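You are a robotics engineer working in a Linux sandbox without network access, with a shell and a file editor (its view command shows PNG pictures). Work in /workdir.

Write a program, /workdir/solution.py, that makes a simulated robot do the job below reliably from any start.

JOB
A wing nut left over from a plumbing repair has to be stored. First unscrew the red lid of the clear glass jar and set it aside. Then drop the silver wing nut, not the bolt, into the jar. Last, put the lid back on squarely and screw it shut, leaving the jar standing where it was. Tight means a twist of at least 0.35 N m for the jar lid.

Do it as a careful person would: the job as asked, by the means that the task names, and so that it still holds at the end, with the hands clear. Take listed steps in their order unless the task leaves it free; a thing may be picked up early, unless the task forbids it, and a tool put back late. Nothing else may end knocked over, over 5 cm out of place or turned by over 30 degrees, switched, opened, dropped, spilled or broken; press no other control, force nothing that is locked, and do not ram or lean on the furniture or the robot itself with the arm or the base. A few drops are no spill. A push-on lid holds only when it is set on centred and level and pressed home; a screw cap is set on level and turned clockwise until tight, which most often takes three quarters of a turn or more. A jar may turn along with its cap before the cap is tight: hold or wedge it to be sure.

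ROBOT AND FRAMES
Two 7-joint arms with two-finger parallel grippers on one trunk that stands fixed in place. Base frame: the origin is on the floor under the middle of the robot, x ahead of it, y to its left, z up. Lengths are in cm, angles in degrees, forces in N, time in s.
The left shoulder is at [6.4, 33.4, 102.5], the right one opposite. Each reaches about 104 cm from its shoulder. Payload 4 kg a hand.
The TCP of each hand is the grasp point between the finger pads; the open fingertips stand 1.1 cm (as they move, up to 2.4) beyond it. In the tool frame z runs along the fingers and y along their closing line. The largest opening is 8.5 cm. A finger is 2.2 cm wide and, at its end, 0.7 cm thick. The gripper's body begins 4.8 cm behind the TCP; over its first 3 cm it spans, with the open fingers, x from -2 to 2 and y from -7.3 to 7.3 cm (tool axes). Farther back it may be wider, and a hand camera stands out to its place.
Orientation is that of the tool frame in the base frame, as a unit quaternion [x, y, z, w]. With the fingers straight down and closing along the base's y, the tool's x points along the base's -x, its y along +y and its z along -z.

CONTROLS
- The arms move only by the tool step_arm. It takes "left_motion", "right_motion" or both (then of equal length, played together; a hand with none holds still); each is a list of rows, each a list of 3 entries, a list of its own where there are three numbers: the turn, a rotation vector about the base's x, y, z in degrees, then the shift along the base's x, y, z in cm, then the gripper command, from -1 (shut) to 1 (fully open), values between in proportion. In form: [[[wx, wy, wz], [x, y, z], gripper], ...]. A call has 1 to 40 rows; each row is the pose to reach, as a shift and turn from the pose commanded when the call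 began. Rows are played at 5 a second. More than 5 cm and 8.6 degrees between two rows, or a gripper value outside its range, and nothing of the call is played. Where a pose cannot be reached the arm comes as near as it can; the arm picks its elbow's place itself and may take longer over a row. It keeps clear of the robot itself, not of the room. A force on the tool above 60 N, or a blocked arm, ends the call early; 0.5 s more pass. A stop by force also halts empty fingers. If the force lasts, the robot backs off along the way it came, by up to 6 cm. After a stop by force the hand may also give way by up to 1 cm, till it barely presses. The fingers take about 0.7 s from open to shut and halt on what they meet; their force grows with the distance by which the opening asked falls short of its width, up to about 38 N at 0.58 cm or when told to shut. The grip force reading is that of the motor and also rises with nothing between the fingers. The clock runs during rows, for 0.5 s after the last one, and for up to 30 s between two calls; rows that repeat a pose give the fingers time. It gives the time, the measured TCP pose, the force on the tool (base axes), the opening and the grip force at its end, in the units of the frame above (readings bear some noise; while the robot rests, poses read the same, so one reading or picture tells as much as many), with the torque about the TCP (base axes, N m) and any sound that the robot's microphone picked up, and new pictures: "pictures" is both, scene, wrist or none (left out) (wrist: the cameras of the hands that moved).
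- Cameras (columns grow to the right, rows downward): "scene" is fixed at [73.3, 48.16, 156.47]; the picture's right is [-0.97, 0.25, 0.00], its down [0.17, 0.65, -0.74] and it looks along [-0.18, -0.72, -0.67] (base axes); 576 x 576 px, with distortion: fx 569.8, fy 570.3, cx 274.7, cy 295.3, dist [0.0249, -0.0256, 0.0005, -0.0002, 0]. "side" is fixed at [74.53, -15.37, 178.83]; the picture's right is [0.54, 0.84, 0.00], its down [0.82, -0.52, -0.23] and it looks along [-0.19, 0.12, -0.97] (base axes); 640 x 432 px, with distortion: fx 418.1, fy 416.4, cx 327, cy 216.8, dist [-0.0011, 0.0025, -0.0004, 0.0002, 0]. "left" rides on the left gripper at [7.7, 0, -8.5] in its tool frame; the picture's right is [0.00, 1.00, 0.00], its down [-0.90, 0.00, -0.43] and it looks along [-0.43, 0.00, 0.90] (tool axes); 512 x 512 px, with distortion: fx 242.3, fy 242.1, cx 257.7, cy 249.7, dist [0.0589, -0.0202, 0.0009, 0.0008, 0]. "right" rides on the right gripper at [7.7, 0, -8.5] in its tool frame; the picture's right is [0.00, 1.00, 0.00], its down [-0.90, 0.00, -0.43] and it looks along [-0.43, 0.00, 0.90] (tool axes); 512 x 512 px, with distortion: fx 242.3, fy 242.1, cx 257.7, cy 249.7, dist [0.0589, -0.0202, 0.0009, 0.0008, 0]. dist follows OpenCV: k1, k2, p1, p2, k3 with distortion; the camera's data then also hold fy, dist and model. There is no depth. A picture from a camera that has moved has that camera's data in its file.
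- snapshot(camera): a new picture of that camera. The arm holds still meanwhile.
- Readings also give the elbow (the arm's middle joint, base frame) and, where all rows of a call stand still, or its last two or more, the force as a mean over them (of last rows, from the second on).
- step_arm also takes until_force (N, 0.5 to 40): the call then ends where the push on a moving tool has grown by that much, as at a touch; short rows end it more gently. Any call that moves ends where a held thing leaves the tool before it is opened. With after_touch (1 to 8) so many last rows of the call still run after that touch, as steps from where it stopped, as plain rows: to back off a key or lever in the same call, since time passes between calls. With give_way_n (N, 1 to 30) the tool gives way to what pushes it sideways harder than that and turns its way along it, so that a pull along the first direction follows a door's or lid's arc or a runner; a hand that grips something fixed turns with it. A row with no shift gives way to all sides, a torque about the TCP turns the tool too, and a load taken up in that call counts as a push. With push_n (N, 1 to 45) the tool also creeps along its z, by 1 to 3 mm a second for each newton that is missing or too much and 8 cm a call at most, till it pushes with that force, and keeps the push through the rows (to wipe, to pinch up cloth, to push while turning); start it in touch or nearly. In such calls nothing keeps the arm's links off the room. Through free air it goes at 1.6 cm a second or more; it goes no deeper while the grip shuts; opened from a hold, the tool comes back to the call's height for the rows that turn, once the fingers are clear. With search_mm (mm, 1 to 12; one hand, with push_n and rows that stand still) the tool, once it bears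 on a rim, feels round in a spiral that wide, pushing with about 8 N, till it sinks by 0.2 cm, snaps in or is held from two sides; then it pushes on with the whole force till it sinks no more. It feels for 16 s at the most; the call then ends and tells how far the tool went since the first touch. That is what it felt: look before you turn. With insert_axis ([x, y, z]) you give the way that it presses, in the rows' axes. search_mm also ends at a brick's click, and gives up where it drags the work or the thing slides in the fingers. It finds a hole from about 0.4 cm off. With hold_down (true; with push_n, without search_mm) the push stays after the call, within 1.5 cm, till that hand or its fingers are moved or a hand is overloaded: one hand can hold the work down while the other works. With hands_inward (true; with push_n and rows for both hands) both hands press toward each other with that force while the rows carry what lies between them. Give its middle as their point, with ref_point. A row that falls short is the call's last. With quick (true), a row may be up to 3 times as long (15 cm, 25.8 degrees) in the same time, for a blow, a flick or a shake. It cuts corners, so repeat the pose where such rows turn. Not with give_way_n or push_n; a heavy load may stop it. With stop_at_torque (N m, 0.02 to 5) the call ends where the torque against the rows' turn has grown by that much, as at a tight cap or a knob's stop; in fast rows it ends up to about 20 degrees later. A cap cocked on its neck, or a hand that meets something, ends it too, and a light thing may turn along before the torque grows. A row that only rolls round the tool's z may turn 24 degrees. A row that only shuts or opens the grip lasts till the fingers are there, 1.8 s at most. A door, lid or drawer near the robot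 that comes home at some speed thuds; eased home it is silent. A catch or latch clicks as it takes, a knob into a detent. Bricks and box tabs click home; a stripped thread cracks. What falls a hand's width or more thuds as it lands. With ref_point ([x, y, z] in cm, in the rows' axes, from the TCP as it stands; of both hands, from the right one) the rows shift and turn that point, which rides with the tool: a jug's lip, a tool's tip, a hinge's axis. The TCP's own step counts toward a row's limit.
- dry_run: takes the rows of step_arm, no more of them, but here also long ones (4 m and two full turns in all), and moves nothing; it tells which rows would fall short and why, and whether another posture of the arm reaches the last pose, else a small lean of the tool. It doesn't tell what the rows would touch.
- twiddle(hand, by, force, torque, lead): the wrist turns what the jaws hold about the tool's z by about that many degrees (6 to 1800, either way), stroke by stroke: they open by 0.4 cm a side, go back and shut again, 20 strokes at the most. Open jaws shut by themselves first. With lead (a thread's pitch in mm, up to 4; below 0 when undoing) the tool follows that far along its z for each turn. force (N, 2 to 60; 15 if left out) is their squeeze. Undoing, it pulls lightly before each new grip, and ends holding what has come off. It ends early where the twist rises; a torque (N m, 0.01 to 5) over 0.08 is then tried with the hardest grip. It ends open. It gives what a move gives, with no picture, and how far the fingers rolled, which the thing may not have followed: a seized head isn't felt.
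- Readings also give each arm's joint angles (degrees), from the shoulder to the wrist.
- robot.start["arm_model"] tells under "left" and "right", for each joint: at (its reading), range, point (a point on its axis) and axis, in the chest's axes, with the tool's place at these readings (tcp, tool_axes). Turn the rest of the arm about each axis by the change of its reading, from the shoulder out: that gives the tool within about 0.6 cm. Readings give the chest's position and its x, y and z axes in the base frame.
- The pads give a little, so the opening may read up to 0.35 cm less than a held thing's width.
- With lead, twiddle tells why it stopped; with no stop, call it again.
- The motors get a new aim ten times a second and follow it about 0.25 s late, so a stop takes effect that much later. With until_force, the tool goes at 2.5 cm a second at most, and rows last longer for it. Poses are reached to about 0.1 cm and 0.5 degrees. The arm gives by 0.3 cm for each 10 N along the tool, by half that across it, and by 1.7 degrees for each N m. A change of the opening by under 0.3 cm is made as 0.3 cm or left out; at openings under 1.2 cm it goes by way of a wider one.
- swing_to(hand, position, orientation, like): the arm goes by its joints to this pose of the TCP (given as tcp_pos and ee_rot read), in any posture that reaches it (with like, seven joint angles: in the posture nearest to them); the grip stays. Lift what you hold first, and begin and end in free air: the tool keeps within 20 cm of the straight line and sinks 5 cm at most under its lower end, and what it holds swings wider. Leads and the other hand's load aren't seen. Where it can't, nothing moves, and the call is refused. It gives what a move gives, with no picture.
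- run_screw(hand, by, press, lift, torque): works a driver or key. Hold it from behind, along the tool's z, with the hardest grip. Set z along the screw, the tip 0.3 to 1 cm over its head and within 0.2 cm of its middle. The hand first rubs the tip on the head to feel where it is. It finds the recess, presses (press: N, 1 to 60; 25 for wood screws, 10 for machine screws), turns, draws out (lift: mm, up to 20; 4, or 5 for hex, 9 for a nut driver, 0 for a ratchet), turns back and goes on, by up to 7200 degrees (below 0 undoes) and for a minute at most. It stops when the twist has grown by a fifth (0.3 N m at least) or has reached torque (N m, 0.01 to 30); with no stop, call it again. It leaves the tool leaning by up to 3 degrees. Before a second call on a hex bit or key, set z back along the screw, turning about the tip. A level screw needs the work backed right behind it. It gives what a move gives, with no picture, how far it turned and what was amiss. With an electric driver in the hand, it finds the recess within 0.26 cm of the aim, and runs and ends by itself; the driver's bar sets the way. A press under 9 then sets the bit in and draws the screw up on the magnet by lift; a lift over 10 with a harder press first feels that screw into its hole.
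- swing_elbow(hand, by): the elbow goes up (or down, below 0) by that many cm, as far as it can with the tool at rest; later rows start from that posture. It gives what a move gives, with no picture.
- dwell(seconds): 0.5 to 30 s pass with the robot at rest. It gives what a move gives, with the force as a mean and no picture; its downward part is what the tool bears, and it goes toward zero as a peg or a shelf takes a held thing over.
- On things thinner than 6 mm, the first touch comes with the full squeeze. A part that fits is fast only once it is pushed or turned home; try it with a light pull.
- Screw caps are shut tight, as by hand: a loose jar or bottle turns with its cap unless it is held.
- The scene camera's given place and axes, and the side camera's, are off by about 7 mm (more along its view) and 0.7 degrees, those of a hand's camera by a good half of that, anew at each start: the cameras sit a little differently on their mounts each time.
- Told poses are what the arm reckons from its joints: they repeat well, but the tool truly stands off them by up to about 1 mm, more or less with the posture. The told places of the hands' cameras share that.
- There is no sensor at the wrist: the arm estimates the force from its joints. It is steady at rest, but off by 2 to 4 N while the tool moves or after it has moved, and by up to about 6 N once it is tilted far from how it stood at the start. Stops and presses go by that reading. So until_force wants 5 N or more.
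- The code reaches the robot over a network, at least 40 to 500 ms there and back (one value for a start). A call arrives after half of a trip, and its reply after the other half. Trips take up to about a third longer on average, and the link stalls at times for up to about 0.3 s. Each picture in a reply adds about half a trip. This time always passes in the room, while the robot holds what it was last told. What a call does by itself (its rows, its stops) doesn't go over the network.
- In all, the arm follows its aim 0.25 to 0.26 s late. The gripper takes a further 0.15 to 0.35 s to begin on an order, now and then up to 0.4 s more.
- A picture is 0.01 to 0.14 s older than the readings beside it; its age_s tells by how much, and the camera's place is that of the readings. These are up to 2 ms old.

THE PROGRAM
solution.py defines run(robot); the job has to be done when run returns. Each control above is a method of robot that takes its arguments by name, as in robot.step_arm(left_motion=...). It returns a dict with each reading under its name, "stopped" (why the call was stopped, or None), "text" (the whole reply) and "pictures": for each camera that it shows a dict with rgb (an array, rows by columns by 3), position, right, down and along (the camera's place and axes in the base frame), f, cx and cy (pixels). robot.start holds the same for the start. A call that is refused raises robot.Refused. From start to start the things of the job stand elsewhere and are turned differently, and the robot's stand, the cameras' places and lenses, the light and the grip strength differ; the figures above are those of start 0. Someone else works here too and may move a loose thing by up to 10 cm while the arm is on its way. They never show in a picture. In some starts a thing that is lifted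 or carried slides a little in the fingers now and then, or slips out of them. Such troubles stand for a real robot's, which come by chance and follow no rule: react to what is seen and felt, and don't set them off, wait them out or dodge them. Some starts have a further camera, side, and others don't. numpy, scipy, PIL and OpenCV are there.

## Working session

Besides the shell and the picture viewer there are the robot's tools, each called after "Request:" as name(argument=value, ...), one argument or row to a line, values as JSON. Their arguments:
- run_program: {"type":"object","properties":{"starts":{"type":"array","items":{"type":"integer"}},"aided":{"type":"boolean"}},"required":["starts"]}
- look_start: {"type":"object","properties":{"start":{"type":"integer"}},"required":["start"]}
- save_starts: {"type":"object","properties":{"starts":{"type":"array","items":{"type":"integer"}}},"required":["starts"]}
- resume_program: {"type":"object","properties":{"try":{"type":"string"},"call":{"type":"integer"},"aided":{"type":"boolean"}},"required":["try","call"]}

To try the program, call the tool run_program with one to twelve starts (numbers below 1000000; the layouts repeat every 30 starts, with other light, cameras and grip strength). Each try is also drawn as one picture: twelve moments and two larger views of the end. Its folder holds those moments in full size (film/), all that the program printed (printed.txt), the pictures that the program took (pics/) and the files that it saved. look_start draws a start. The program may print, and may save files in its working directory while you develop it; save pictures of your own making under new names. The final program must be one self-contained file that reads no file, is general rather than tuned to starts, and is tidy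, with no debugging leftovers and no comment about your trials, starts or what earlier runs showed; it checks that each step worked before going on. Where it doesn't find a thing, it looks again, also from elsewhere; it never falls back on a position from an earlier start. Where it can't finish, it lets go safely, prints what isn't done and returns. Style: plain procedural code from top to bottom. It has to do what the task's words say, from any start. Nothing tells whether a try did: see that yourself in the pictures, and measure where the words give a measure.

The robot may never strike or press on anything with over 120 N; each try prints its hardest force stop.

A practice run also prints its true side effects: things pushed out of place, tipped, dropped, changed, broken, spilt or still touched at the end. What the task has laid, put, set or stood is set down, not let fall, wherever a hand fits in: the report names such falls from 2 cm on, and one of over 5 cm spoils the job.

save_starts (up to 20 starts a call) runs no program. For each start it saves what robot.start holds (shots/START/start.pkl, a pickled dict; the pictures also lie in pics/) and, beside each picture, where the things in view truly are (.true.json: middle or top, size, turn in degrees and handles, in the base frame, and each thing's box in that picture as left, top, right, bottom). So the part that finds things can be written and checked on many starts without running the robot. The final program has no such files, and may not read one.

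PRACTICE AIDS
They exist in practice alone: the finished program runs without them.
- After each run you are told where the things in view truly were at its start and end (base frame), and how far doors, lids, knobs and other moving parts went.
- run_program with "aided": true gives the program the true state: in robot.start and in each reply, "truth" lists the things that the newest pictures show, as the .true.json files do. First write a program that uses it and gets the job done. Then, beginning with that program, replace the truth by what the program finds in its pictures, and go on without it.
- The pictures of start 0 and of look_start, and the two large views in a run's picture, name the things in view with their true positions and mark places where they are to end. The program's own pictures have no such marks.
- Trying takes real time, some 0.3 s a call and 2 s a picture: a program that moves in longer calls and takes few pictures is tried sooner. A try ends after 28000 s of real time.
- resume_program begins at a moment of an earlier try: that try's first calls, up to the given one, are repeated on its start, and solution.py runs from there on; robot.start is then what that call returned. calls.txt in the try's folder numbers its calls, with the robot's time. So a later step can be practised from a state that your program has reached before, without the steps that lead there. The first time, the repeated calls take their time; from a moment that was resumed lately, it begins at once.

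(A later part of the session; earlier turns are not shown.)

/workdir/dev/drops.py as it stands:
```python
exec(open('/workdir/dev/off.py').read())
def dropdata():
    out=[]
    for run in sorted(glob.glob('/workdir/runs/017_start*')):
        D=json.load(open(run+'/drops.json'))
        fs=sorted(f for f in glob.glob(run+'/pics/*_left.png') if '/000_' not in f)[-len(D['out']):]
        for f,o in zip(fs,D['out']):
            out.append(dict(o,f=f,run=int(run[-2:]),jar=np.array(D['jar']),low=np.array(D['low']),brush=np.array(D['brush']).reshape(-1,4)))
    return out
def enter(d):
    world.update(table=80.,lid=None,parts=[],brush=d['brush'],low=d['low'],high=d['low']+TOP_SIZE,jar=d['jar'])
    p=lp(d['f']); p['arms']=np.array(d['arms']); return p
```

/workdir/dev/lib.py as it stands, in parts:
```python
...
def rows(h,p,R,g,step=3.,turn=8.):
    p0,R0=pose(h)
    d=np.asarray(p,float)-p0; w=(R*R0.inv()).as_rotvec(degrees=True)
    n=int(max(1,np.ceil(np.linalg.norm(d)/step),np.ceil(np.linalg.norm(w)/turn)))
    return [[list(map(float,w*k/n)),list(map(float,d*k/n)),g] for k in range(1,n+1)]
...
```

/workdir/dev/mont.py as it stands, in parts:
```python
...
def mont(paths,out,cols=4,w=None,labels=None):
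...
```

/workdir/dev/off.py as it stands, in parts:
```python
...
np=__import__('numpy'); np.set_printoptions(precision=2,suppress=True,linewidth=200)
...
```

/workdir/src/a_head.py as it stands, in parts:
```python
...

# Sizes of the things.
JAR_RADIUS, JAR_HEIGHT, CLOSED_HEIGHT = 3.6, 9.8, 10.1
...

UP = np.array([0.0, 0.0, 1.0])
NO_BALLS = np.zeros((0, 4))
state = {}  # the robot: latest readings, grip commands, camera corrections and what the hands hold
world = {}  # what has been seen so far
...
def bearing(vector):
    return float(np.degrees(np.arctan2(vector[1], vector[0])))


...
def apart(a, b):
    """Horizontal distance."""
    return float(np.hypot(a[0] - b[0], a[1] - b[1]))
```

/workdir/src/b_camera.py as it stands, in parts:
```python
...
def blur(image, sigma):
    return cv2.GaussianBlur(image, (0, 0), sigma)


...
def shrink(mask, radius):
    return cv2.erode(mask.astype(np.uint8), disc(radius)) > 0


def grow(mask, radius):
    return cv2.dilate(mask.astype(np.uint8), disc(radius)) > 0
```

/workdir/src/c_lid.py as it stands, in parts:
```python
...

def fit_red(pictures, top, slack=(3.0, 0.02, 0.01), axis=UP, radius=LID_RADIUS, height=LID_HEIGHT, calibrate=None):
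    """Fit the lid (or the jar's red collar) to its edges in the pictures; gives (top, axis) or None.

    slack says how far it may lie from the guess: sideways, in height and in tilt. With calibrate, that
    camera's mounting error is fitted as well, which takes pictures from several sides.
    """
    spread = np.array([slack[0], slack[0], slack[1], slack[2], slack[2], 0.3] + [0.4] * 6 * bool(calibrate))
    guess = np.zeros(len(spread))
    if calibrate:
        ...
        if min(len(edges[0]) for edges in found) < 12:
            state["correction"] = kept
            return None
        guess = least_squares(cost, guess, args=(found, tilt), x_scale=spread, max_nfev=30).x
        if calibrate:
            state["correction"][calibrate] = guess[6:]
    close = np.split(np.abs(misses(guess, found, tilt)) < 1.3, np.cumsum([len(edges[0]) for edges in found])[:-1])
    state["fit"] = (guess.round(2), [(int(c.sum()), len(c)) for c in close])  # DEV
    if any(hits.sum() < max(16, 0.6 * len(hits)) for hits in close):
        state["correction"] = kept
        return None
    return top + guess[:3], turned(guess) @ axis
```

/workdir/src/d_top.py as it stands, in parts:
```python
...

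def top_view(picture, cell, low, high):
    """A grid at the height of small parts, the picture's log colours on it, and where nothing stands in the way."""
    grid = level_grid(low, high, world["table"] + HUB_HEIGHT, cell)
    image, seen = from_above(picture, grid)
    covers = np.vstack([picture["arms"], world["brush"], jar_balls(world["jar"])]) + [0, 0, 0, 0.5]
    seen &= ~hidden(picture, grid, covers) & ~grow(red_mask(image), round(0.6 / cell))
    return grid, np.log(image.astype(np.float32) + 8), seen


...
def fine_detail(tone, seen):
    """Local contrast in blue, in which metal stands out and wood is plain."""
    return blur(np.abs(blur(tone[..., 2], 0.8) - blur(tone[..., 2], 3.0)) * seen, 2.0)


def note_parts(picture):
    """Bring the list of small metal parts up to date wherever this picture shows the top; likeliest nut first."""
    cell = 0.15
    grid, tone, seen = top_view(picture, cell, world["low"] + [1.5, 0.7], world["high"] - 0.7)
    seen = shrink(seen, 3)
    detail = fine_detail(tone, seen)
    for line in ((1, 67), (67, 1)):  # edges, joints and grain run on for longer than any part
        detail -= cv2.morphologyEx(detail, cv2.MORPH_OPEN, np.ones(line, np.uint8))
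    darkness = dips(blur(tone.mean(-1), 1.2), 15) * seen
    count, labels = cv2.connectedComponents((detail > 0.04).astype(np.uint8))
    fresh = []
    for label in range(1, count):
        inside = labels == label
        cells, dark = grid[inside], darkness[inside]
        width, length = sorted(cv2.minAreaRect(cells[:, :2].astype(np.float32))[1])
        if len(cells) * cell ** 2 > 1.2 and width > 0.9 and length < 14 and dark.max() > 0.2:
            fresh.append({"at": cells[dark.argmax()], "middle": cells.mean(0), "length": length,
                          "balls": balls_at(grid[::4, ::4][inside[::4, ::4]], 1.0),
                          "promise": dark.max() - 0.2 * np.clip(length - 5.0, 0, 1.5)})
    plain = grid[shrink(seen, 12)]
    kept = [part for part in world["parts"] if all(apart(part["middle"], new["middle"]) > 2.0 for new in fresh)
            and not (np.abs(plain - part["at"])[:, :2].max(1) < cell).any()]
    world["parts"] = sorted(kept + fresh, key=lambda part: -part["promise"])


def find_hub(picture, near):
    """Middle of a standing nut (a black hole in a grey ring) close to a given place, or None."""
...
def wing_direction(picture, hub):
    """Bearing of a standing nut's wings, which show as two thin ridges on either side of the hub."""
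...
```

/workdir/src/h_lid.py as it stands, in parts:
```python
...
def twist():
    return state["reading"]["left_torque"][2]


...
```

```bash
cd /workdir && cp -r src src_v1 && python3 - <<'EOF'
def sub(path, old, new, count=1):
    s=open(path).read()
    assert old in s, (path, old)
    open(path,'w').write(s.replace(old,new,count))
def between(path, a, b, new):
    s=open(path).read(); i=s.index(a); j=s.index(b,i) if b else len(s)
    open(path,'w').write(s[:i]+new+s[j:])

# ---- constants
between('src/a_head.py','# Sizes of the things.','UP = np.array','''# Sizes of the things. A red collar stays on the jar's neck; with the lid on, the two look like one taller lid.
JAR_RADIUS, JAR_HEIGHT, CLOSED_HEIGHT = 3.6, 9.8, 10.1
LID_RADIUS, LID_HEIGHT, THREAD_PITCH = 3.0, 1.5, 0.3
COLLAR_RADIUS, COLLAR_LEVEL, LID_AND_COLLAR = 3.02, 8.45, 2.0
HUB_WIDTH, HUB_HEIGHT, HUB_RING = 1.2, 0.9, 0.47
BRUSH_HEIGHT = 7.8
# The cabinet's top, its distance from the walls behind it and to its right, and the ledge that overhangs it.
TOP_SIZE = np.array([42.0, 66.0])
BACK_GAP, SIDE_GAP, LEDGE_DEPTH, LEDGE_HEIGHT = 1.5, 15.0, 8.5, 38.0
# The robot.
SHOULDER = {"left": np.array([6.4, 33.4, 102.5]), "right": np.array([6.4, -33.4, 102.5])}
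UPPER_ARM, FOREARM, WRIST_LENGTH, LONGEST_SPAN = 42.1, 31.4, 30.9, 72.3
FULL_OPENING, CAMERA_PLACE = 8.5, [7.7, 0.0, -8.5]
# How the right hand holds the jar, and how far it lifts it: too little for it to topple should it slip.
HOLD_HEIGHT, HOLD_TILT, CARRY_LIFT = 5.2, 78.0, 0.8
# How the left hand works: its TCP over the lid, the angle of one stroke, its opening round the nut, the final twist.
LID_GRIP, STROKE, NUT_OPENING, FINAL_TWIST = 0.5, 90.0, 4.5, 0.55

''')

# ---- lid vision
sub('src/c_lid.py','max(16, 0.6 * len(hits))','max(16, 0.55 * len(hits))')
sub('src/c_lid.py','axis=UP, radius=LID_RADIUS, height=LID_HEIGHT, calibrate=None','axis=UP, radius=LID_RADIUS, height=LID_AND_COLLAR, calibrate=None')

# ---- fallen nut
s=open('src/d_top.py').read()
s=s.replace('''    detail = fine_detail(tone, seen)
    for line in ((1, 67), (67, 1)):  # edges, joints and grain run on for longer than any part
        detail -= cv2.morphologyEx(detail, cv2.MORPH_OPEN, np.ones(line, np.uint8))
''','''    detail = without_lines(fine_detail(tone, seen), round(10 / cell))
''')
s=s.replace('''def note_parts(picture):''','''def without_lines(values, length):
    """Take out what runs on for this many cells along x or y, as edges, joints and grain do."""
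    for line in ((1, length), (length, 1)):
        values = values - cv2.morphologyEx(values, cv2.MORPH_OPEN, np.ones(line, np.uint8))
    return values


def note_parts(picture):''')
s=s.replace('''def top_view(picture, cell, low, high):''','''def top_view(picture, cell, low, high):''')
s=s.rstrip('\n')+'''


def find_fallen_nut(picture, near):
    """Middle and long way of the thing close to a given place if it has the size of a nut on its side, else None."""
    cell = 0.1
    low, high = np.maximum(near[:2] - 7, world["low"] + 0.3), np.minimum(near[:2] + 7, world["high"] - 0.3)
    grid, tone, seen = top_view(picture, cell, low, high)
    ground = cv2.medianBlur(np.clip(tone * 45, 0, 255).astype(np.uint8), 41) / np.float32(45)
    red, green, blue = cv2.split(blur(tone - ground, 0.8))
    odd = np.abs(green) + 3 * np.maximum(np.minimum(green - red, -red), 0) + np.maximum(blue - green, 0)
    odd = without_lines(odd * seen, round(8.5 / cell))
    close = np.linalg.norm((grid - near)[..., :2], axis=-1) < 1.5
    mask = shrink(grow(odd > max(0.4 * np.percentile(odd[close], 85), 0.12), 2), 4)
    labels = cv2.connectedComponents(grow(mask, 2).astype(np.uint8))[1]
    inside = labels == np.bincount(labels[close], minlength=2)[1:].argmax() + 1
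    cells = grid[inside]
    state["fallen"] = (len(cells) * cell ** 2, len(cells) and cdist(cells, cells).max(), bool((grow(inside, 2) & ~seen).any()), inside, tone)  # DEV
    if not 2.5 < len(cells) * cell ** 2 < 7.5 or (grow(inside, 2) & ~seen).any():
        return None
    long_way = np.linalg.eigh(np.cov(cells[:, :2].T))[1][:, 1]
    return (cells.mean(0), bearing(long_way)) if 2.6 < np.ptp(cells[:, :2] @ long_way) < 4.9 else None


'''
open('src/d_top.py','w').write(s)
EOF
cat > dev/t6.py <<'EOF'
exec(open('/workdir/dev/drops.py').read())
D=dropdata(); ims=[];lab=[]; rows=[]; n=dict(high=0,highmiss=0,boltfalse=0,bolt=0,hubfalse=0,hover=0,hovermiss=0)
def vis(l):
    a,ln,cut,inside,tone=state['fallen']; v=np.clip(np.exp(tone)-8,0,255).astype(np.uint8); v[inside&~shrink(inside,1)]=(0,0,255)
    ims.append(np.ascontiguousarray(v[::-1,::-1])); lab.append(f'{l} a{a:.1f} l{ln:.1f} {cut:d}')
for d in D:
    p=enter(d); t=d['nut']; note_parts(p)
    if t and t['tilt']>10:
        c=np.array(t['centre']); part=min(world['parts'],key=lambda q:apart(q['middle'],c),default=None)
        ok=part is not None and apart(part['middle'],c)<1.5
        if d['tag']=='high': n['high']+=1; n['highmiss']+=not ok
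        if d['tag']=='hover':
            n['hover']+=1; n['hovermiss']+=not ok
            if not ok: print('hover',d['f'][-30:],part and apart(part['middle'],c))
        if d['tag']=='close':
            if not ok: print('no part',d['f']); continue
            if find_hub(p,part['at']) is not None: n['hubfalse']+=1; print('hub',state['hub'],t['tilt'],(wing_direction(p,find_hub(p,part['at']))-t['yaw']+90)%180-90)
            r=find_fallen_nut(p,part['middle'])
            if r is None: vis(f"{d['run']} miss"); continue
            e=(r[1]-t['yaw']+90)%180-90
            rows.append([apart(r[0],c),e,*state['fallen'][:2],part['promise']])
            if abs(e)>12 or apart(r[0],c)>.8: vis(f"{d['run']} {e:.0f}")
    for part in world['parts']:
        if (not t or apart(part['middle'],t['centre'])>3) and apart(part['at'],p['position'])<18:
            n['bolt']+=1
            if find_fallen_nut(p,part['middle']): n['boltfalse']+=1; vis(f"{d['run']} FALSE {d['tag'][:2]}")
print(n,len(rows)); print('err ang area len promise'); print(np.percentile(rows,[0,5,50,95,100],axis=0))
if ims: mont(ims[:40],'/tmp/m.png',8,190,lab)
EOF
python3 dev/t6.py
```

```text
hover /017_start33/pics/082_left.png 1.8197824950220125
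hover /017_start43/pics/062_left.png 2.878434810974802
{'high': 46, 'highmiss': 0, 'boltfalse': 3, 'bolt': 107, 'hubfalse': 0, 'hover': 37, 'hovermiss': 2} 46
err ang area len promise
[[  0.11 -25.8    4.25   3.24   0.27]
 [  0.17  -7.04   4.97   3.48   0.37]
 [  0.36  -1.03   5.64   3.89   0.49]
 [  0.64   6.01   6.31   4.16   0.69]
 [  0.95  10.51   6.47   4.26   0.83]]
```

View /tmp/m.png

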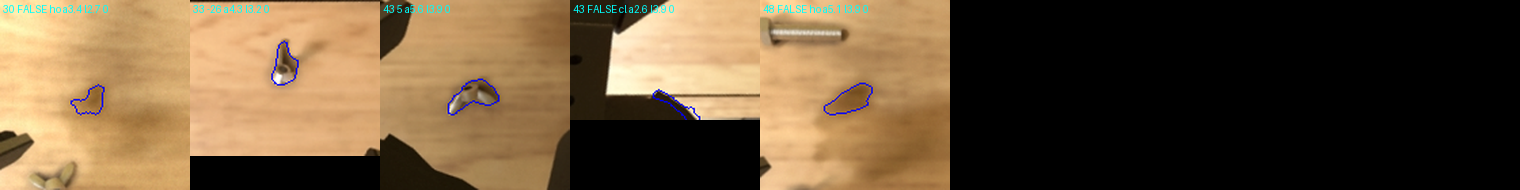

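```bash
cd /workdir; ls; wc -l src/*.py; cat dev/build.sh; cat src/a_head.py src/b_camera.py src/c_lid.py
```

```text
__pycache__
dev
pics
runs
shots
solution.py
src
src_v1
start0
   64 src/a_head.py
   81 src/b_camera.py
  126 src/c_lid.py
  133 src/d_top.py
  217 src/e_model.py
  133 src/f_move.py
  190 src/g_jar.py
  214 src/h_lid.py
  108 src/i_nut.py
   17 src/j_run.py
 1283 total
#!/bin/bash
# usage: build.sh [dev_main.py]   (no argument: the final program)
cd /workdir
if [ "$1" = final ]; then cat src/*.py | grep -v '# DEV' > solution.py
elif [ -n "$1" ]; then cat src/*.py "$1" > solution.py
else cat src/*.py > solution.py; fi
python3 -m py_compile solution.py && wc -l solution.py
"""Store a wing nut in a screw-top glass jar.

The right hand holds the jar from the side, and brings it within reach of the left hand if need be.
The left hand unscrews the lid, sets it aside, fetches the nut and screws the lid back on.
Lengths are in cm, angles in degrees, forces in N and twists in N m, all in the base frame.
"""
import cv2
import numpy as np
from scipy.optimize import least_squares
from scipy.spatial.distance import cdist
from scipy.spatial.transform import Rotation

# Sizes of the things. A red collar stays on the jar's neck; with the lid on, the two look like one taller lid.
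JAR_RADIUS, JAR_HEIGHT, CLOSED_HEIGHT = 3.6, 9.8, 10.1
LID_RADIUS, LID_HEIGHT, THREAD_PITCH = 3.0, 1.5, 0.3
COLLAR_RADIUS, COLLAR_LEVEL, LID_AND_COLLAR = 3.02, 8.45, 2.0
HUB_WIDTH, HUB_HEIGHT, HUB_RING = 1.2, 0.9, 0.47
BRUSH_HEIGHT = 7.8
# The cabinet's top, its distance from the walls behind it and to its right, and the ledge that overhangs it.
TOP_SIZE = np.array([42.0, 66.0])
BACK_GAP, SIDE_GAP, LEDGE_DEPTH, LEDGE_HEIGHT = 1.5, 15.0, 8.5, 38.0
# The robot.
SHOULDER = {"left": np.array([6.4, 33.4, 102.5]), "right": np.array([6.4, -33.4, 102.5])}
UPPER_ARM, FOREARM, WRIST_LENGTH, LONGEST_SPAN = 42.1, 31.4, 30.9, 72.3
FULL_OPENING, CAMERA_PLACE = 8.5, [7.7, 0.0, -8.5]
# How the right hand holds the jar, and how far it lifts it: too little for it to topple should it slip.
HOLD_HEIGHT, HOLD_TILT, CARRY_LIFT = 5.2, 78.0, 0.8
# How the left hand works: its TCP over the lid, the angle of one stroke, its opening round the nut, the final twist.
LID_GRIP, STROKE, NUT_OPENING, FINAL_TWIST = 0.5, 90.0, 4.5, 0.55

UP = np.array([0.0, 0.0, 1.0])
NO_BALLS = np.zeros((0, 4))

state = {}  # the robot: latest readings, grip commands, camera corrections and what the hands hold
world = {}  # what has been seen so far

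def log(*words):  # DEV
    with open("log.txt", "a") as file: print(state["reading"]["time_s"], *[np.round(w, 2) if isinstance(w, (np.ndarray, float)) else w for w in words], file=file)  # DEV

def unit(vector):
    return np.asarray(vector, float) / np.linalg.norm(vector)


def heading(angle):
    return np.array([np.cos(np.radians(angle)), np.sin(np.radians(angle)), 0.0])


def bearing(vector):
    return float(np.degrees(np.arctan2(vector[1], vector[0])))


def about(axis, angle):
    return Rotation.from_rotvec(unit(axis) * np.radians(angle))


def angle_between(a, b):
    return float(np.degrees(np.arccos(np.clip(unit(a) @ unit(b), -1, 1))))


def apart(a, b):
    """Horizontal distance."""
    return float(np.hypot(a[0] - b[0], a[1] - b[1]))


# ---------------------------------------------------------------- cameras

def mount(picture, correction=None):
    """Place and axes (rows: right, down, along) of a picture's camera, with its mounting error taken out."""
    if correction is None:
        correction = state["correction"].get(picture["camera"], np.zeros(6))
    axes = np.array([picture["right"], picture["down"], picture["along"]], float)
    place = np.asarray(picture["position"], float) + correction[:3] @ axes
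    return place, Rotation.from_rotvec(np.radians(correction[3:])).as_matrix() @ axes


def project(picture, points, correction=None):
    place, axes = mount(picture, correction)
    local = (np.asarray(points, float) - place) @ axes.T
    depth = np.maximum(local[..., 2], 0.01)
    x, y = np.clip(local[..., 0] / depth, -1.5, 1.5), np.clip(local[..., 1] / depth, -1.5, 1.5)
    k1, k2, p1, p2, k3 = picture.get("dist", np.zeros(5))
    r2 = x * x + y * y
    radial = 1 + r2 * (k1 + r2 * (k2 + r2 * k3))
    u = x * radial + 2 * p1 * x * y + p2 * (r2 + 2 * x * x)
    v = y * radial + p1 * (r2 + 2 * y * y) + 2 * p2 * x * y
    return np.stack([picture["cx"] + picture["f"] * u, picture["cy"] + picture.get("fy", picture["f"]) * v], -1)


def sight_line(picture, pixel):
    lens = np.array([[picture["f"], 0, picture["cx"]], [0, picture.get("fy", picture["f"]), picture["cy"]], [0, 0, 1]])
    dist = np.asarray(picture.get("dist", np.zeros(5)), float)
    x, y = cv2.undistortPoints(np.array([[pixel]], float), lens, dist)[0, 0]
    return unit(np.array([x, y, 1.0]) @ mount(picture)[1])


def in_picture(picture, pixels, margin=2):
    rows, columns = picture["rgb"].shape[:2]
    return ((pixels >= margin) & (pixels <= np.array([columns, rows]) - 1 - margin)).all(-1)


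def sample(image, pixels):
    pixels = pixels.astype(np.float32)
    return cv2.remap(image, pixels[..., 0], pixels[..., 1], cv2.INTER_LINEAR, borderMode=cv2.BORDER_REPLICATE)


def level_grid(low, high, height, cell):
    x, y = np.meshgrid(np.arange(low[0], high[0], cell), np.arange(low[1], high[1], cell), indexing="ij")
    return np.stack([x, y, np.full_like(x, height)], -1)


def from_above(picture, grid):
    """The picture redrawn on a level grid, and where it covers that grid."""
    pixels = project(picture, grid)
    return sample(picture["rgb"], pixels), in_picture(picture, pixels)


def hidden(picture, grid, balls):
    """Where balls (rows of x, y, z, radius) hide the grid from the camera."""
    place = mount(picture)[0]
    rays = grid[::3, ::3] - place
    rays /= np.linalg.norm(rays, axis=-1, keepdims=True)
    covered = np.zeros(rays.shape[:2], bool)
    for ball in balls:
        distance = np.linalg.norm(ball[:3] - place)
        if distance > ball[3] + 1:
            covered |= rays @ (ball[:3] - place) > np.sqrt(distance ** 2 - ball[3] ** 2)
    return covered.repeat(3, 0).repeat(3, 1)[:grid.shape[0], :grid.shape[1]]


def blur(image, sigma):
    return cv2.GaussianBlur(image, (0, 0), sigma)


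def disc(radius):
    return cv2.getStructuringElement(cv2.MORPH_ELLIPSE, (2 * radius + 1, 2 * radius + 1))


def shrink(mask, radius):
    return cv2.erode(mask.astype(np.uint8), disc(radius)) > 0


def grow(mask, radius):
    return cv2.dilate(mask.astype(np.uint8), disc(radius)) > 0


# ---------------------------------------------------------------- seeing the lid

def redness(rgb):
    """Positive on red and pink; about zero on grey and on wood, whether lit or in shadow."""
    return rgb.astype(np.float32) @ np.array([1, -2, 1], np.float32)


def red_mask(rgb):
    smooth = blur(rgb.astype(np.float32), 1.0)
    return redness(smooth) > 14 + 0.07 * smooth.sum(-1)


def rim(centre, radius, axis=UP, count=72):
    across = unit(np.cross(axis, [0.31, 0.95, 0.0]))
    angles = np.linspace(0, 2 * np.pi, count, endpoint=False)[:, None]
    return centre + radius * (np.cos(angles) * across + np.sin(angles) * np.cross(axis, across))


def lid_outline(picture, top, axis=UP):
    points = np.vstack([rim(top, LID_RADIUS, axis), rim(top - LID_HEIGHT * axis, LID_RADIUS, axis)])
    return cv2.convexHull(project(picture, points).astype(np.float32))


def spot_lid(picture, top_height=None):
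    """Rough middle of the lid's top: the red patch that best has the lid's outline, or None."""
    mask = cv2.morphologyEx(red_mask(picture["rgb"]).astype(np.uint8), cv2.MORPH_OPEN, disc(2))
    place = mount(picture)[0]
    best, best_match = None, 0.8
    for contour in cv2.findContours(mask, cv2.RETR_EXTERNAL, cv2.CHAIN_APPROX_NONE)[0]:
        hull = cv2.convexHull(contour.astype(np.float32))
        moments = cv2.moments(hull)
        if moments["m00"] < 120 or not in_picture(picture, hull, 1).all():
            continue
        ray = sight_line(picture, (moments["m10"] / moments["m00"], moments["m01"] / moments["m00"]))
        if ray[2] > -0.1:
            continue
        reach = 40.0
        for _ in range(3):
            outline = lid_outline(picture, place + reach * ray + UP * LID_HEIGHT / 2)
            reach *= np.sqrt(cv2.contourArea(outline) / moments["m00"])
        if top_height is not None:
            reach = (top_height - LID_HEIGHT / 2 - place[2]) / ray[2]
        top = place + reach * ray + UP * LID_HEIGHT / 2
        outline = lid_outline(picture, top)
        shared = cv2.intersectConvexConvex(outline, hull)[0]
        match = shared / (cv2.contourArea(outline) + moments["m00"] - shared)
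        solid = cv2.countNonZero(mask & cv2.fillConvexPoly(np.zeros_like(mask), hull.astype(np.int32), 1))
        if match > best_match and solid > 0.7 * moments["m00"] and 5 < reach < 160:
            best, best_match = top, match
    return best


def red_edges(picture, top, axis, radius, height, span):
    """Points of a red cylinder's outline (radial vector, depth under the top) with the edges seen near them."""
    place = mount(picture)[0]
    radial = rim(np.zeros(3), 1.0, axis)
    towards = place - top - radius * radial
    facing = (radial * towards).sum(1) > 0
    steep = unit(place - top) @ axis > 0.8 or height == 0
    if (place - top) @ axis < 0.3:
        return np.zeros((0, 3)), np.zeros(0), np.zeros((0, 2)), np.zeros((0, 2))
    radial, depth = radial[~facing | steep], np.where(facing, height, 0.0)[~facing | steep]
    points = top + radius * radial - depth[:, None] * axis
    pixels = project(picture, points)
    tangent = project(picture, points + 0.05 * np.cross(axis, radial)) - pixels
    normal = tangent[:, ::-1] * [1, -1] / (np.linalg.norm(tangent, axis=1, keepdims=True) + 1e-9)
    normal *= np.sign(((project(picture, points + 0.05 * radial) - pixels) * normal).sum(1, keepdims=True))
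    reach = 3 + span * picture["f"] / np.linalg.norm(place - top)
    offsets = np.arange(-reach, reach, 0.25)
    profile = sample(blur(redness(picture["rgb"]), 0.8), pixels[:, None] + offsets[:, None] * normal[:, None])
    fall = profile[:, :-12] - profile[:, 12:]
    strongest = fall.max(1, keepdims=True)
    peak = fall.argmax(1)[:, None]
    weight = np.maximum(fall - 0.6 * strongest, 0) * (np.abs(np.arange(fall.shape[1]) - peak) < 12) + 1e-9
    edges = pixels + normal * ((weight * offsets[6:-6]).sum(1) / weight.sum(1))[:, None]
    inner = np.take_along_axis(profile, peak, 1)[:, 0]
    good = (strongest[:, 0] > 14) & (inner > 14) & in_picture(picture, edges, 4)
    return radial[good], depth[good], edges[good], normal[good]


def fit_red(pictures, top, slack=(3.0, 0.02, 0.01), axis=UP, radius=LID_RADIUS, height=LID_AND_COLLAR, calibrate=None):
    """Fit the lid (or the jar's red collar) to its edges in the pictures; gives (top, axis) or None.

    slack says how far it may lie from the guess: sideways, in height and in tilt. With calibrate, that
    camera's mounting error is fitted as well, which takes pictures from several sides.
    """
    spread = np.array([slack[0], slack[0], slack[1], slack[2], slack[2], 0.3] + [0.4] * 6 * bool(calibrate))
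    guess = np.zeros(len(spread))
    if calibrate:
        guess[6:] = state["correction"][calibrate]
    kept = dict(state["correction"])

    def turned(values):
        return Rotation.from_rotvec(np.radians([values[3], values[4], 0.0])).as_matrix()

    def misses(values, found, tilt):
        change = turned(values) @ tilt.T
        errors = []
        for picture, (radial, depth, edges, normal) in zip(pictures, found):
            points = top + values[:3] + radius * radial @ change.T - depth[:, None] * (turned(values) @ axis)
            pixels = project(picture, points, values[6:] if picture["camera"] == calibrate else None)
            roughness = max(1.0, 0.08 * picture["f"] / np.linalg.norm(mount(picture)[0] - top))
            errors.append(((edges - pixels) * normal).sum(1) / roughness - values[5])
        return np.concatenate(errors)

    def cost(values, found, tilt):
        errors = misses(values, found, tilt)
        return np.r_[np.sign(errors) * np.sqrt(np.log1p(errors ** 2)), values / spread]

    for span in (1.3, 0.7, 0.3, 0.15):
        tilt = turned(guess)
        found = [red_edges(picture, top + guess[:3], tilt @ axis, radius, height, span) for picture in pictures]
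        if min(len(edges[0]) for edges in found) < 12:
            state["correction"] = kept
            return None
        guess = least_squares(cost, guess, args=(found, tilt), x_scale=spread, max_nfev=30).x
        if calibrate:
            state["correction"][calibrate] = guess[6:]
    close = np.split(np.abs(misses(guess, found, tilt)) < 1.3, np.cumsum([len(edges[0]) for edges in found])[:-1])
    state["fit"] = (guess.round(2), [(int(c.sum()), len(c)) for c in close])  # DEV
    if any(hits.sum() < max(16, 0.55 * len(hits)) for hits in close):
        state["correction"] = kept
        return None
    return top + guess[:3], turned(guess) @ axis
```

```bash
cd /workdir; cat src/d_top.py src/e_model.py
```

```text
# ---------------------------------------------------------------- seeing the cabinet's top and what lies on it

def find_top(pictures, foot):
    """Corners (low, high) of the cabinet's top: the bright rectangle round the jar's foot."""
    cell = 0.25
    size = np.round(TOP_SIZE / cell).astype(int)
    grid = level_grid(foot[:2] - TOP_SIZE, foot[:2] + TOP_SIZE, foot[2], cell)
    rise = np.zeros((2,) + grid.shape[:2], np.float32)
    for picture in pictures:
        image, seen = from_above(picture, grid)
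        tone = np.log(blur(image[..., 0].astype(np.float32), 0.8) + 10)
        for way in (0, 1):
            rise[way] += np.tanh((np.roll(tone, -2, way) - np.roll(tone, 2, way)) / 0.3) * shrink(seen, 3)
    ends, sides = np.cumsum(rise[0], 1), np.cumsum(rise[1], 0)
    ends, sides = ends[:, size[1]:] - ends[:, :-size[1]], sides[size[0]:] - sides[:-size[0]]
    score = ends[:-size[0]] - ends[size[0]:] + sides[:, :-size[1]] - sides[:, size[1]:]
    low = grid[np.unravel_index(score.argmax(), score.shape)][:2]
    state["top_score"] = score.max() / len(pictures) / (2 * size.sum())  # DEV
    return low, low + TOP_SIZE


def find_brush(picture):
    """Balls round the tall red thing that isn't the lid."""
    grid = level_grid(world["low"], world["high"], world["table"] + BRUSH_HEIGHT - 1, 0.3)
    image, seen = from_above(picture, grid)
    red = shrink(red_mask(image) & seen & ~hidden(picture, grid, jar_balls(world["jar"]) + [0, 0, 0, 1.5]), 1)
    tops = grid[::4, ::4][red[::4, ::4]]
    return np.vstack([balls_at(tops - UP * depth, 1.3) for depth in (0.0, 2.4, 4.8)])


def top_view(picture, cell, low, high):
    """A grid at the height of small parts, the picture's log colours on it, and where nothing stands in the way."""
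    grid = level_grid(low, high, world["table"] + HUB_HEIGHT, cell)
    image, seen = from_above(picture, grid)
    covers = np.vstack([picture["arms"], world["brush"], jar_balls(world["jar"])]) + [0, 0, 0, 0.5]
    seen &= ~hidden(picture, grid, covers) & ~grow(red_mask(image), round(0.6 / cell))
    return grid, np.log(image.astype(np.float32) + 8), seen


def dips(values, length):
    """How far each cell lies under its surroundings, for hollows shorter than length in every direction."""
    slant = np.eye(length * 5 // 7 | 1)
    lines = [np.ones((1, length)), np.ones((length, 1)), slant, slant[::-1]]
    return np.min([cv2.morphologyEx(values, cv2.MORPH_CLOSE, line.astype(np.uint8)) for line in lines], 0) - values


def fine_detail(tone, seen):
    """Local contrast in blue, in which metal stands out and wood is plain."""
    return blur(np.abs(blur(tone[..., 2], 0.8) - blur(tone[..., 2], 3.0)) * seen, 2.0)


def without_lines(values, length):
    """Take out what runs on for this many cells along x or y, as edges, joints and grain do."""
    for line in ((1, length), (length, 1)):
        values = values - cv2.morphologyEx(values, cv2.MORPH_OPEN, np.ones(line, np.uint8))
    return values


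def note_parts(picture):
    """Bring the list of small metal parts up to date wherever this picture shows the top; likeliest nut first."""
    cell = 0.15
    grid, tone, seen = top_view(picture, cell, world["low"] + [1.5, 0.7], world["high"] - 0.7)
    seen = shrink(seen, 3)
    detail = without_lines(fine_detail(tone, seen), round(10 / cell))
    darkness = dips(blur(tone.mean(-1), 1.2), 15) * seen
    count, labels = cv2.connectedComponents((detail > 0.04).astype(np.uint8))
    fresh = []
    for label in range(1, count):
        inside = labels == label
        cells, dark = grid[inside], darkness[inside]
        width, length = sorted(cv2.minAreaRect(cells[:, :2].astype(np.float32))[1])
        if len(cells) * cell ** 2 > 1.2 and width > 0.9 and length < 14 and dark.max() > 0.2:
            fresh.append({"at": cells[dark.argmax()], "middle": cells.mean(0), "length": length,
                          "balls": balls_at(grid[::4, ::4][inside[::4, ::4]], 1.0),
                          "promise": dark.max() - 0.2 * np.clip(length - 5.0, 0, 1.5)})
    plain = grid[shrink(seen, 12)]
    kept = [part for part in world["parts"] if all(apart(part["middle"], new["middle"]) > 2.0 for new in fresh)
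            and not (np.abs(plain - part["at"])[:, :2].max(1) < cell).any()]
    world["parts"] = sorted(kept + fresh, key=lambda part: -part["promise"])


def find_hub(picture, near):
    """Middle of a standing nut (a black hole in a grey ring) close to a given place, or None."""
    cell = 0.05
    grid, tone, seen = top_view(picture, cell, near[:2] - 2.5, near[:2] + 2.5)
    light, colour = blur(tone.mean(-1), 1.5), blur(tone[..., 0] - tone[..., 2], 1.5)
    offsets = np.round(rim(np.zeros(3), HUB_RING / cell, count=12)[:, :2]).astype(int)
    ring_light = np.sort([np.roll(light, offset, (0, 1)) for offset in offsets], 0)[2]
    ring_colour = np.sort([np.roll(colour, offset, (0, 1)) for offset in offsets], 0)[-3]
    hole = blur((ring_light - blur(light, 2.0)) * seen, 1.5)[10:-10, 10:-10]
    at = tuple(np.add(np.unravel_index(hole.argmax(), hole.shape), 10))
    greyness = 1 - ring_colour[at] / max(np.median(colour), 0.2)
    state["hub"] = (round(float(hole.max()), 2), round(float(greyness), 2))  # DEV
    return grid[at] if hole.max() > 0.5 and hole.max() + greyness > 0.95 else None


def wing_direction(picture, hub):
    """Bearing of a standing nut's wings, which show as two thin ridges on either side of the hub."""
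    tone = np.log(blur(picture["rgb"].astype(np.float32), 0.6) + 8)
    radii = np.linspace(0.8, 1.8, 11)[:, None, None]
    across = np.arange(-7, 8)[:, None] * 0.05
    sides = []
    for angle in range(0, 360, 3):
        points = hub + radii * heading(angle) + across * heading(angle + 90) + UP * 0.65 * (radii - 0.7)
        profile = sample(tone, project(picture, points))
        left, middle, right = profile[:, :-10], profile[:, 5:-5], profile[:, 10:]
        ridge = np.abs(2 * middle - left - right) - np.abs(left - right)
        sides.append(np.sqrt(np.maximum(ridge, 0).mean(-1).max(-1)).mean())
    both = np.multiply(sides[:60], sides[60:])
    return 3.0 * (both + np.roll(both, 1) + np.roll(both, -1)).argmax()


def find_fallen_nut(picture, near):
    """Middle and long way of the thing close to a given place if it has the size of a nut on its side, else None."""
    cell = 0.1
    low, high = np.maximum(near[:2] - 7, world["low"] + 0.3), np.minimum(near[:2] + 7, world["high"] - 0.3)
    grid, tone, seen = top_view(picture, cell, low, high)
    ground = cv2.medianBlur(np.clip(tone * 45, 0, 255).astype(np.uint8), 41) / np.float32(45)
    red, green, blue = cv2.split(blur(tone - ground, 0.8))
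    odd = np.abs(green) + 3 * np.maximum(np.minimum(green - red, -red), 0) + np.maximum(blue - green, 0)
    odd = without_lines(odd * seen, round(8.5 / cell))
    close = np.linalg.norm((grid - near)[..., :2], axis=-1) < 1.5
    mask = shrink(grow(odd > max(0.4 * np.percentile(odd[close], 85), 0.12), 2), 4)
    labels = cv2.connectedComponents(grow(mask, 2).astype(np.uint8))[1]
    inside = labels == np.bincount(labels[close], minlength=2)[1:].argmax() + 1
    cells = grid[inside]
    state["fallen"] = (len(cells) * cell ** 2, len(cells) and cdist(cells, cells).max(), bool((grow(inside, 2) & ~seen).any()), inside, tone)  # DEV
    if not 2.5 < len(cells) * cell ** 2 < 7.5 or (grow(inside, 2) & ~seen).any():
        return None
    long_way = np.linalg.eigh(np.cov(cells[:, :2].T))[1][:, 1]
    return (cells.mean(0), bearing(long_way)) if 2.6 < np.ptp(cells[:, :2] @ long_way) < 4.9 else None


# ---------------------------------------------------------------- reach and room: arms and things as balls

def frame(azimuth, tilt=0.0):
    """Tool orientation: fingers leaning from straight down towards the azimuth, camera on the upper side."""
    return Rotation.from_euler("ZYZ", [azimuth, 180 - tilt, 180], degrees=True)


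def fingertip(width):
    """How far the fingertips stand beyond the TCP at this opening."""
    return float(np.interp(width, [1.2, 4.2, 6.1, FULL_OPENING], [2.4, 2.15, 1.8, 1.1]))


def wrist_and_elbow(hand, position, rotation):
    wrist = position - rotation.apply([0, 0, WRIST_LENGTH])
    span = wrist - SHOULDER[hand]
    length = np.linalg.norm(span)
    along = min((UPPER_ARM ** 2 - FOREARM ** 2 + length ** 2) / (2 * length), UPPER_ARM)
    upward = unit(UP - span * span[2] / length ** 2)
    return wrist, SHOULDER[hand] + span * along / length + upward * np.sqrt(UPPER_ARM ** 2 - along ** 2)


def spare_reach(hand, position, rotation):
    """Roughly how many cm a pose lies inside the arm's working range; negative outside it."""
    wrist, elbow = wrist_and_elbow(hand, position, rotation)
    span = np.linalg.norm(wrist - SHOULDER[hand])
    bend = angle_between(wrist - elbow, rotation.apply(UP))
    return min(LONGEST_SPAN - span, span - 26, wrist[0] - 20, (114 - bend) / 2, (bend - 10) / 2)


def leaned(position, rotation):
    """The left hand's orientation, leant away from its shoulder just enough to reach a position with ease."""
    axis = np.cross(position - SHOULDER["left"], UP)
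    leans = [about(axis, angle) * rotation for angle in range(0, 61, 3)]
    spare = np.minimum([spare_reach("left", position, lean) for lean in leans], 1.0)
    return leans[int(spare.argmax())]


def balls_at(centres, radius):
    centres = np.reshape(centres, (-1, 3))
    return np.c_[centres, np.full(len(centres), radius)]


def arm_balls(hand, position, rotation, width=FULL_OPENING, load=NO_BALLS):
    """The hand with its camera, its load (given in the tool's frame) and the forearm."""
    finger, knuckle, tip = width / 2 + 0.4, 3.0 + 0.26 * width, fingertip(width)
    half = [[0, finger, tip - 0.6, 1.0], [0, finger + 0.2, tip - 2.2, 1.2], [0, knuckle - 0.3, -3.6, 1.9],
            [0, knuckle, -6.6, 2.2], [0, 2.2, -7.6, 2.6], [-4.1, 1.2, -9.6, 1.4], [8.1, 0.7, -9.9, 2.1],
            [5.8, 2.6, -15.3, 2.4]]
    middle = [[4.6, 0, -11.2, 2.0], [0, 0, -11.5, 3.8]] + [[0, 0, z, 4.6] for z in (-16.5, -21, -26)]
    balls = np.vstack([half, np.multiply(half, [1, -1, 1, 1]), middle, load])
    balls[:, :3] = position + rotation.apply(balls[:, :3])
    return np.vstack([balls, balls_at(np.linspace(*wrist_and_elbow(hand, position, rotation), 7), 5.0)])


def jar_balls(foot):
    return balls_at(foot + np.outer([1.5, 4.5, 7.3], UP), 3.9)


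def lid_balls(top):
    return balls_at(np.vstack([rim(top, 2.3, count=10), top]) - UP * LID_HEIGHT / 2, 1.0)


def clutter(but=None):
    """All that lies on the top besides the jar, leaving out the small part (or the lid) at a given place."""
    things = [(part["at"], part["balls"]) for part in world["parts"]]
    if world["lid"] is not None:
        things.append((world["lid"], lid_balls(world["lid"])))
    return np.vstack([world["brush"]] + [balls for at, balls in things if but is None or apart(at, but) > 1.5])


def room(balls, obstacles):
    """Smallest gap from some balls to the obstacles, the walls and the ledge."""
    x, y, z, radius = balls.T
    back, side = world["high"][0], world["low"][1]
    ledge = np.hypot(np.maximum(back - LEDGE_DEPTH - x, 0), np.maximum(world["table"] + LEDGE_HEIGHT - z, 0))
    gaps = np.min([back + BACK_GAP - x, y - side + SIDE_GAP, ledge], 0)
    if len(obstacles):
        gaps = np.minimum(gaps, (cdist(balls[:, :3], obstacles[:, :3]) - obstacles[:, 3]).min(1))
    return float((gaps - radius).min())


def edge_distance(place):
    return float(min((place[:2] - world["low"]).min(), (world["high"] - place[:2]).min()))


def between(start, end, count):
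    """Poses on the straight way from one pose to another."""
    spin = (end[1] * start[1].inv()).as_rotvec()
    return [(start[0] + part * (end[0] - start[0]), Rotation.from_rotvec(part * spin) * start[1])
            for part in np.linspace(0, 1, count)]


# ---------------------------------------------------------------- choosing places and grips

def lack(value, wanted, least):
    """A cost that is nil from the wanted value up, and prohibitive under the least."""
    return 3 * (max(wanted - value, 0) / (wanted - least)) ** 2 + 50 * (value < least)


def cheapest(options, further_cost):
    """The (cost, option) that is least once further_cost, which is slow to work out, has been added."""
    best = (np.inf, None)
    for cost, option in sorted(options, key=lambda entry: entry[0]):
        if cost >= min(best[0], 50):
            break
        cost += further_cost(*option)
        if cost < best[0]:
            best = (cost, option)
    return best


def hold_pose(foot, azimuth):
    return foot + UP * HOLD_HEIGHT, frame(azimuth, HOLD_TILT)


def holder_balls(foot, azimuth):
    return np.vstack([jar_balls(foot), arm_balls("right", *hold_pose(foot, azimuth))])


def hold_cost(foot, azimuth):
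    position, rotation = hold_pose(foot, azimuth)
    spare = min(spare_reach("right", position + shift, rotation) for shift in (0, 12 * UP - 4 * heading(azimuth)))
    gap = room(arm_balls("right", position, rotation), clutter())
    return lack(spare, 6, 0) + lack(gap, 2.0, -0.3) + abs(azimuth - 15) / 40


def carry_lift(foot, azimuth, goal, goal_azimuth):
    """How high to carry the jar: just off the top if the way is free, else over the small things; None if barred."""
    way = [holder_balls(foot + part * (goal - foot), azimuth + part * (goal_azimuth - azimuth))
           for part in np.linspace(0, 1, 3 + int(apart(foot, goal) / 2.5))]
    if min(room(balls + [0, 0, 0.8, 0], clutter()) for balls in way) > 0.8:
        return 0.8
    gaps = [room(balls + [0, 0, 2.8, 0], world["brush"]) for balls in way]
    return 2.8 if min(gaps) >= min(gaps[0], gaps[-1], 1.0) - 0.3 else None


def pinch_pose(middle, azimuth, tilt, width):
    """Pose from which the fingers, shut to this width, take a low thing by their tips and just miss the top."""
    rotation = frame(azimuth, tilt)
    position = middle - rotation.apply([-0.7 * min(tilt / 45, 1), 0, fingertip(width) - 0.4])
    position[2] = world["table"] + 0.3 - rotation.apply([-1.1, 0, fingertip(width)])[2]
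    return position, rotation


def choose_pinch(middle, width, opened, obstacles, long_way=None):
    """Cost and (azimuth, tilt) of the best grip on a low thing; the fingers shut across its long way, if it has one."""
    outward = bearing(middle - SHOULDER["left"])
    options = []
    for azimuth in outward + np.arange(-90, 91, 10):
        skew = 0 if long_way is None else abs((azimuth - long_way + 90) % 180 - 90)
        for tilt in range(0, 61, 5):
            position, rotation = pinch_pose(middle, azimuth, tilt, width)
            spare = min(spare_reach("left", position + UP * lift, rotation) for lift in (0, 4))
            cost = lack(spare, 2, 0) + lack(-skew, -10, -60) + tilt / 30 + abs(azimuth - outward) / 180
            options.append((cost, (azimuth, tilt)))
    return cheapest(options, lambda azimuth, tilt: lack(
        room(arm_balls("left", *pinch_pose(middle, azimuth, tilt, width), opened), obstacles), 2.5, 0))


def free_spots(height, rim_radius):
    """Places on the top that the left hand can work on from straight above at this height, with their costs."""
    grid = level_grid(world["low"] + rim_radius + 1.2, world["high"], world["table"], 1.6).reshape(-1, 3)
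    grid[:, 1] += world["high"][1] - rim_radius - 1.2 - grid[:, 1].max()
    return [(spot_cost(spot, height, rim_radius), spot) for spot in grid]


def spot_cost(spot, height, rim_radius):
    return lack(spare_reach("left", spot + UP * height, frame(0)), 2.5, 0) + lack(edge_distance(spot) - rim_radius, 5, 1)


def choose_lid_spot(foot, azimuth, spots):
    """Cost and (place, hand's azimuth) for setting the lid aside while the jar is held at foot."""
    obstacles = np.vstack([clutter(), holder_balls(foot, azimuth)])
    options = [(cost + apart(spot, foot) / 40 + lack(apart(spot, world["nut"]), 12, 6.5), (spot,))
               for cost, spot in spots if cost < 50 and apart(spot, foot) > 8]
    yaws = {}

    def crowding(spot):
        top = spot + UP * LID_HEIGHT
        gap = min(room(lid_balls(top), obstacles), room(arm_balls("left", top + 12 * UP, frame(0)), NO_BALLS))
        if gap < 1:
            return 50
        cost, yaws[tuple(spot)] = min((lack(min(gap, room(arm_balls("left", top + 0.5 * UP, frame(yaw)), obstacles)), 4, 1)
                                       + abs(yaw) / 200, yaw) for yaw in range(-80, 81, 20))
        return cost

    cost, option = cheapest(options, crowding)
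    return (cost, (option[0], yaws[tuple(option[0])])) if cost < 50 else (50, None)


def choose_work_spot(foot, azimuth):
    """Where the jar should stand, and from which side it is held, so that the left hand gets at it and at the nut."""
    nut, height = world["nut"], CLOSED_HEIGHT + 2.4
    outward = bearing(nut - SHOULDER["left"])
    at_nut = np.vstack([arm_balls("left", nut + UP, leaned(nut + UP, frame(outward + turn)), 4.5) for turn in (-45, 45)])
    lid_spots = free_spots(LID_HEIGHT + 1, LID_RADIUS)
    options = [(spot_cost(foot, height, JAR_RADIUS) + lack(apart(foot, nut), 15, 6), (foot, azimuth))]
    for cost, spot in free_spots(height, JAR_RADIUS):
        cost += 1.0 + apart(spot, foot) / 25 + lack(apart(spot, nut), 15, 6)
        options += [(cost + abs(side - 15) / 40, (spot, side)) for side in range(-30, 46, 15)]

    def crowding(spot, side):
        balls = holder_balls(spot, side)
        cost = hold_cost(spot, side) - abs(side - 15) / 40 + lack(room(balls, at_nut), 3, -4)
        cost += lack(room(arm_balls("left", spot + UP * (height + 4), frame(side)), NO_BALLS), 5, 1)
        if cost < 50 and spot is not foot:
            cost += lack(room(jar_balls(spot), clutter()), 3, 0.8)
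            cost += {0.8: 0, 2.8: 0.7, None: 50}[carry_lift(foot, azimuth, spot, side)]
        if cost < 50 and world["lid"] is None:
            cost += max(choose_lid_spot(spot, side, lid_spots)[0] - 1, 0)
        return cost

    cost, option = cheapest(options, crowding)
    state["work_cost"] = cost  # DEV
    return option if cost < 50 else None
```

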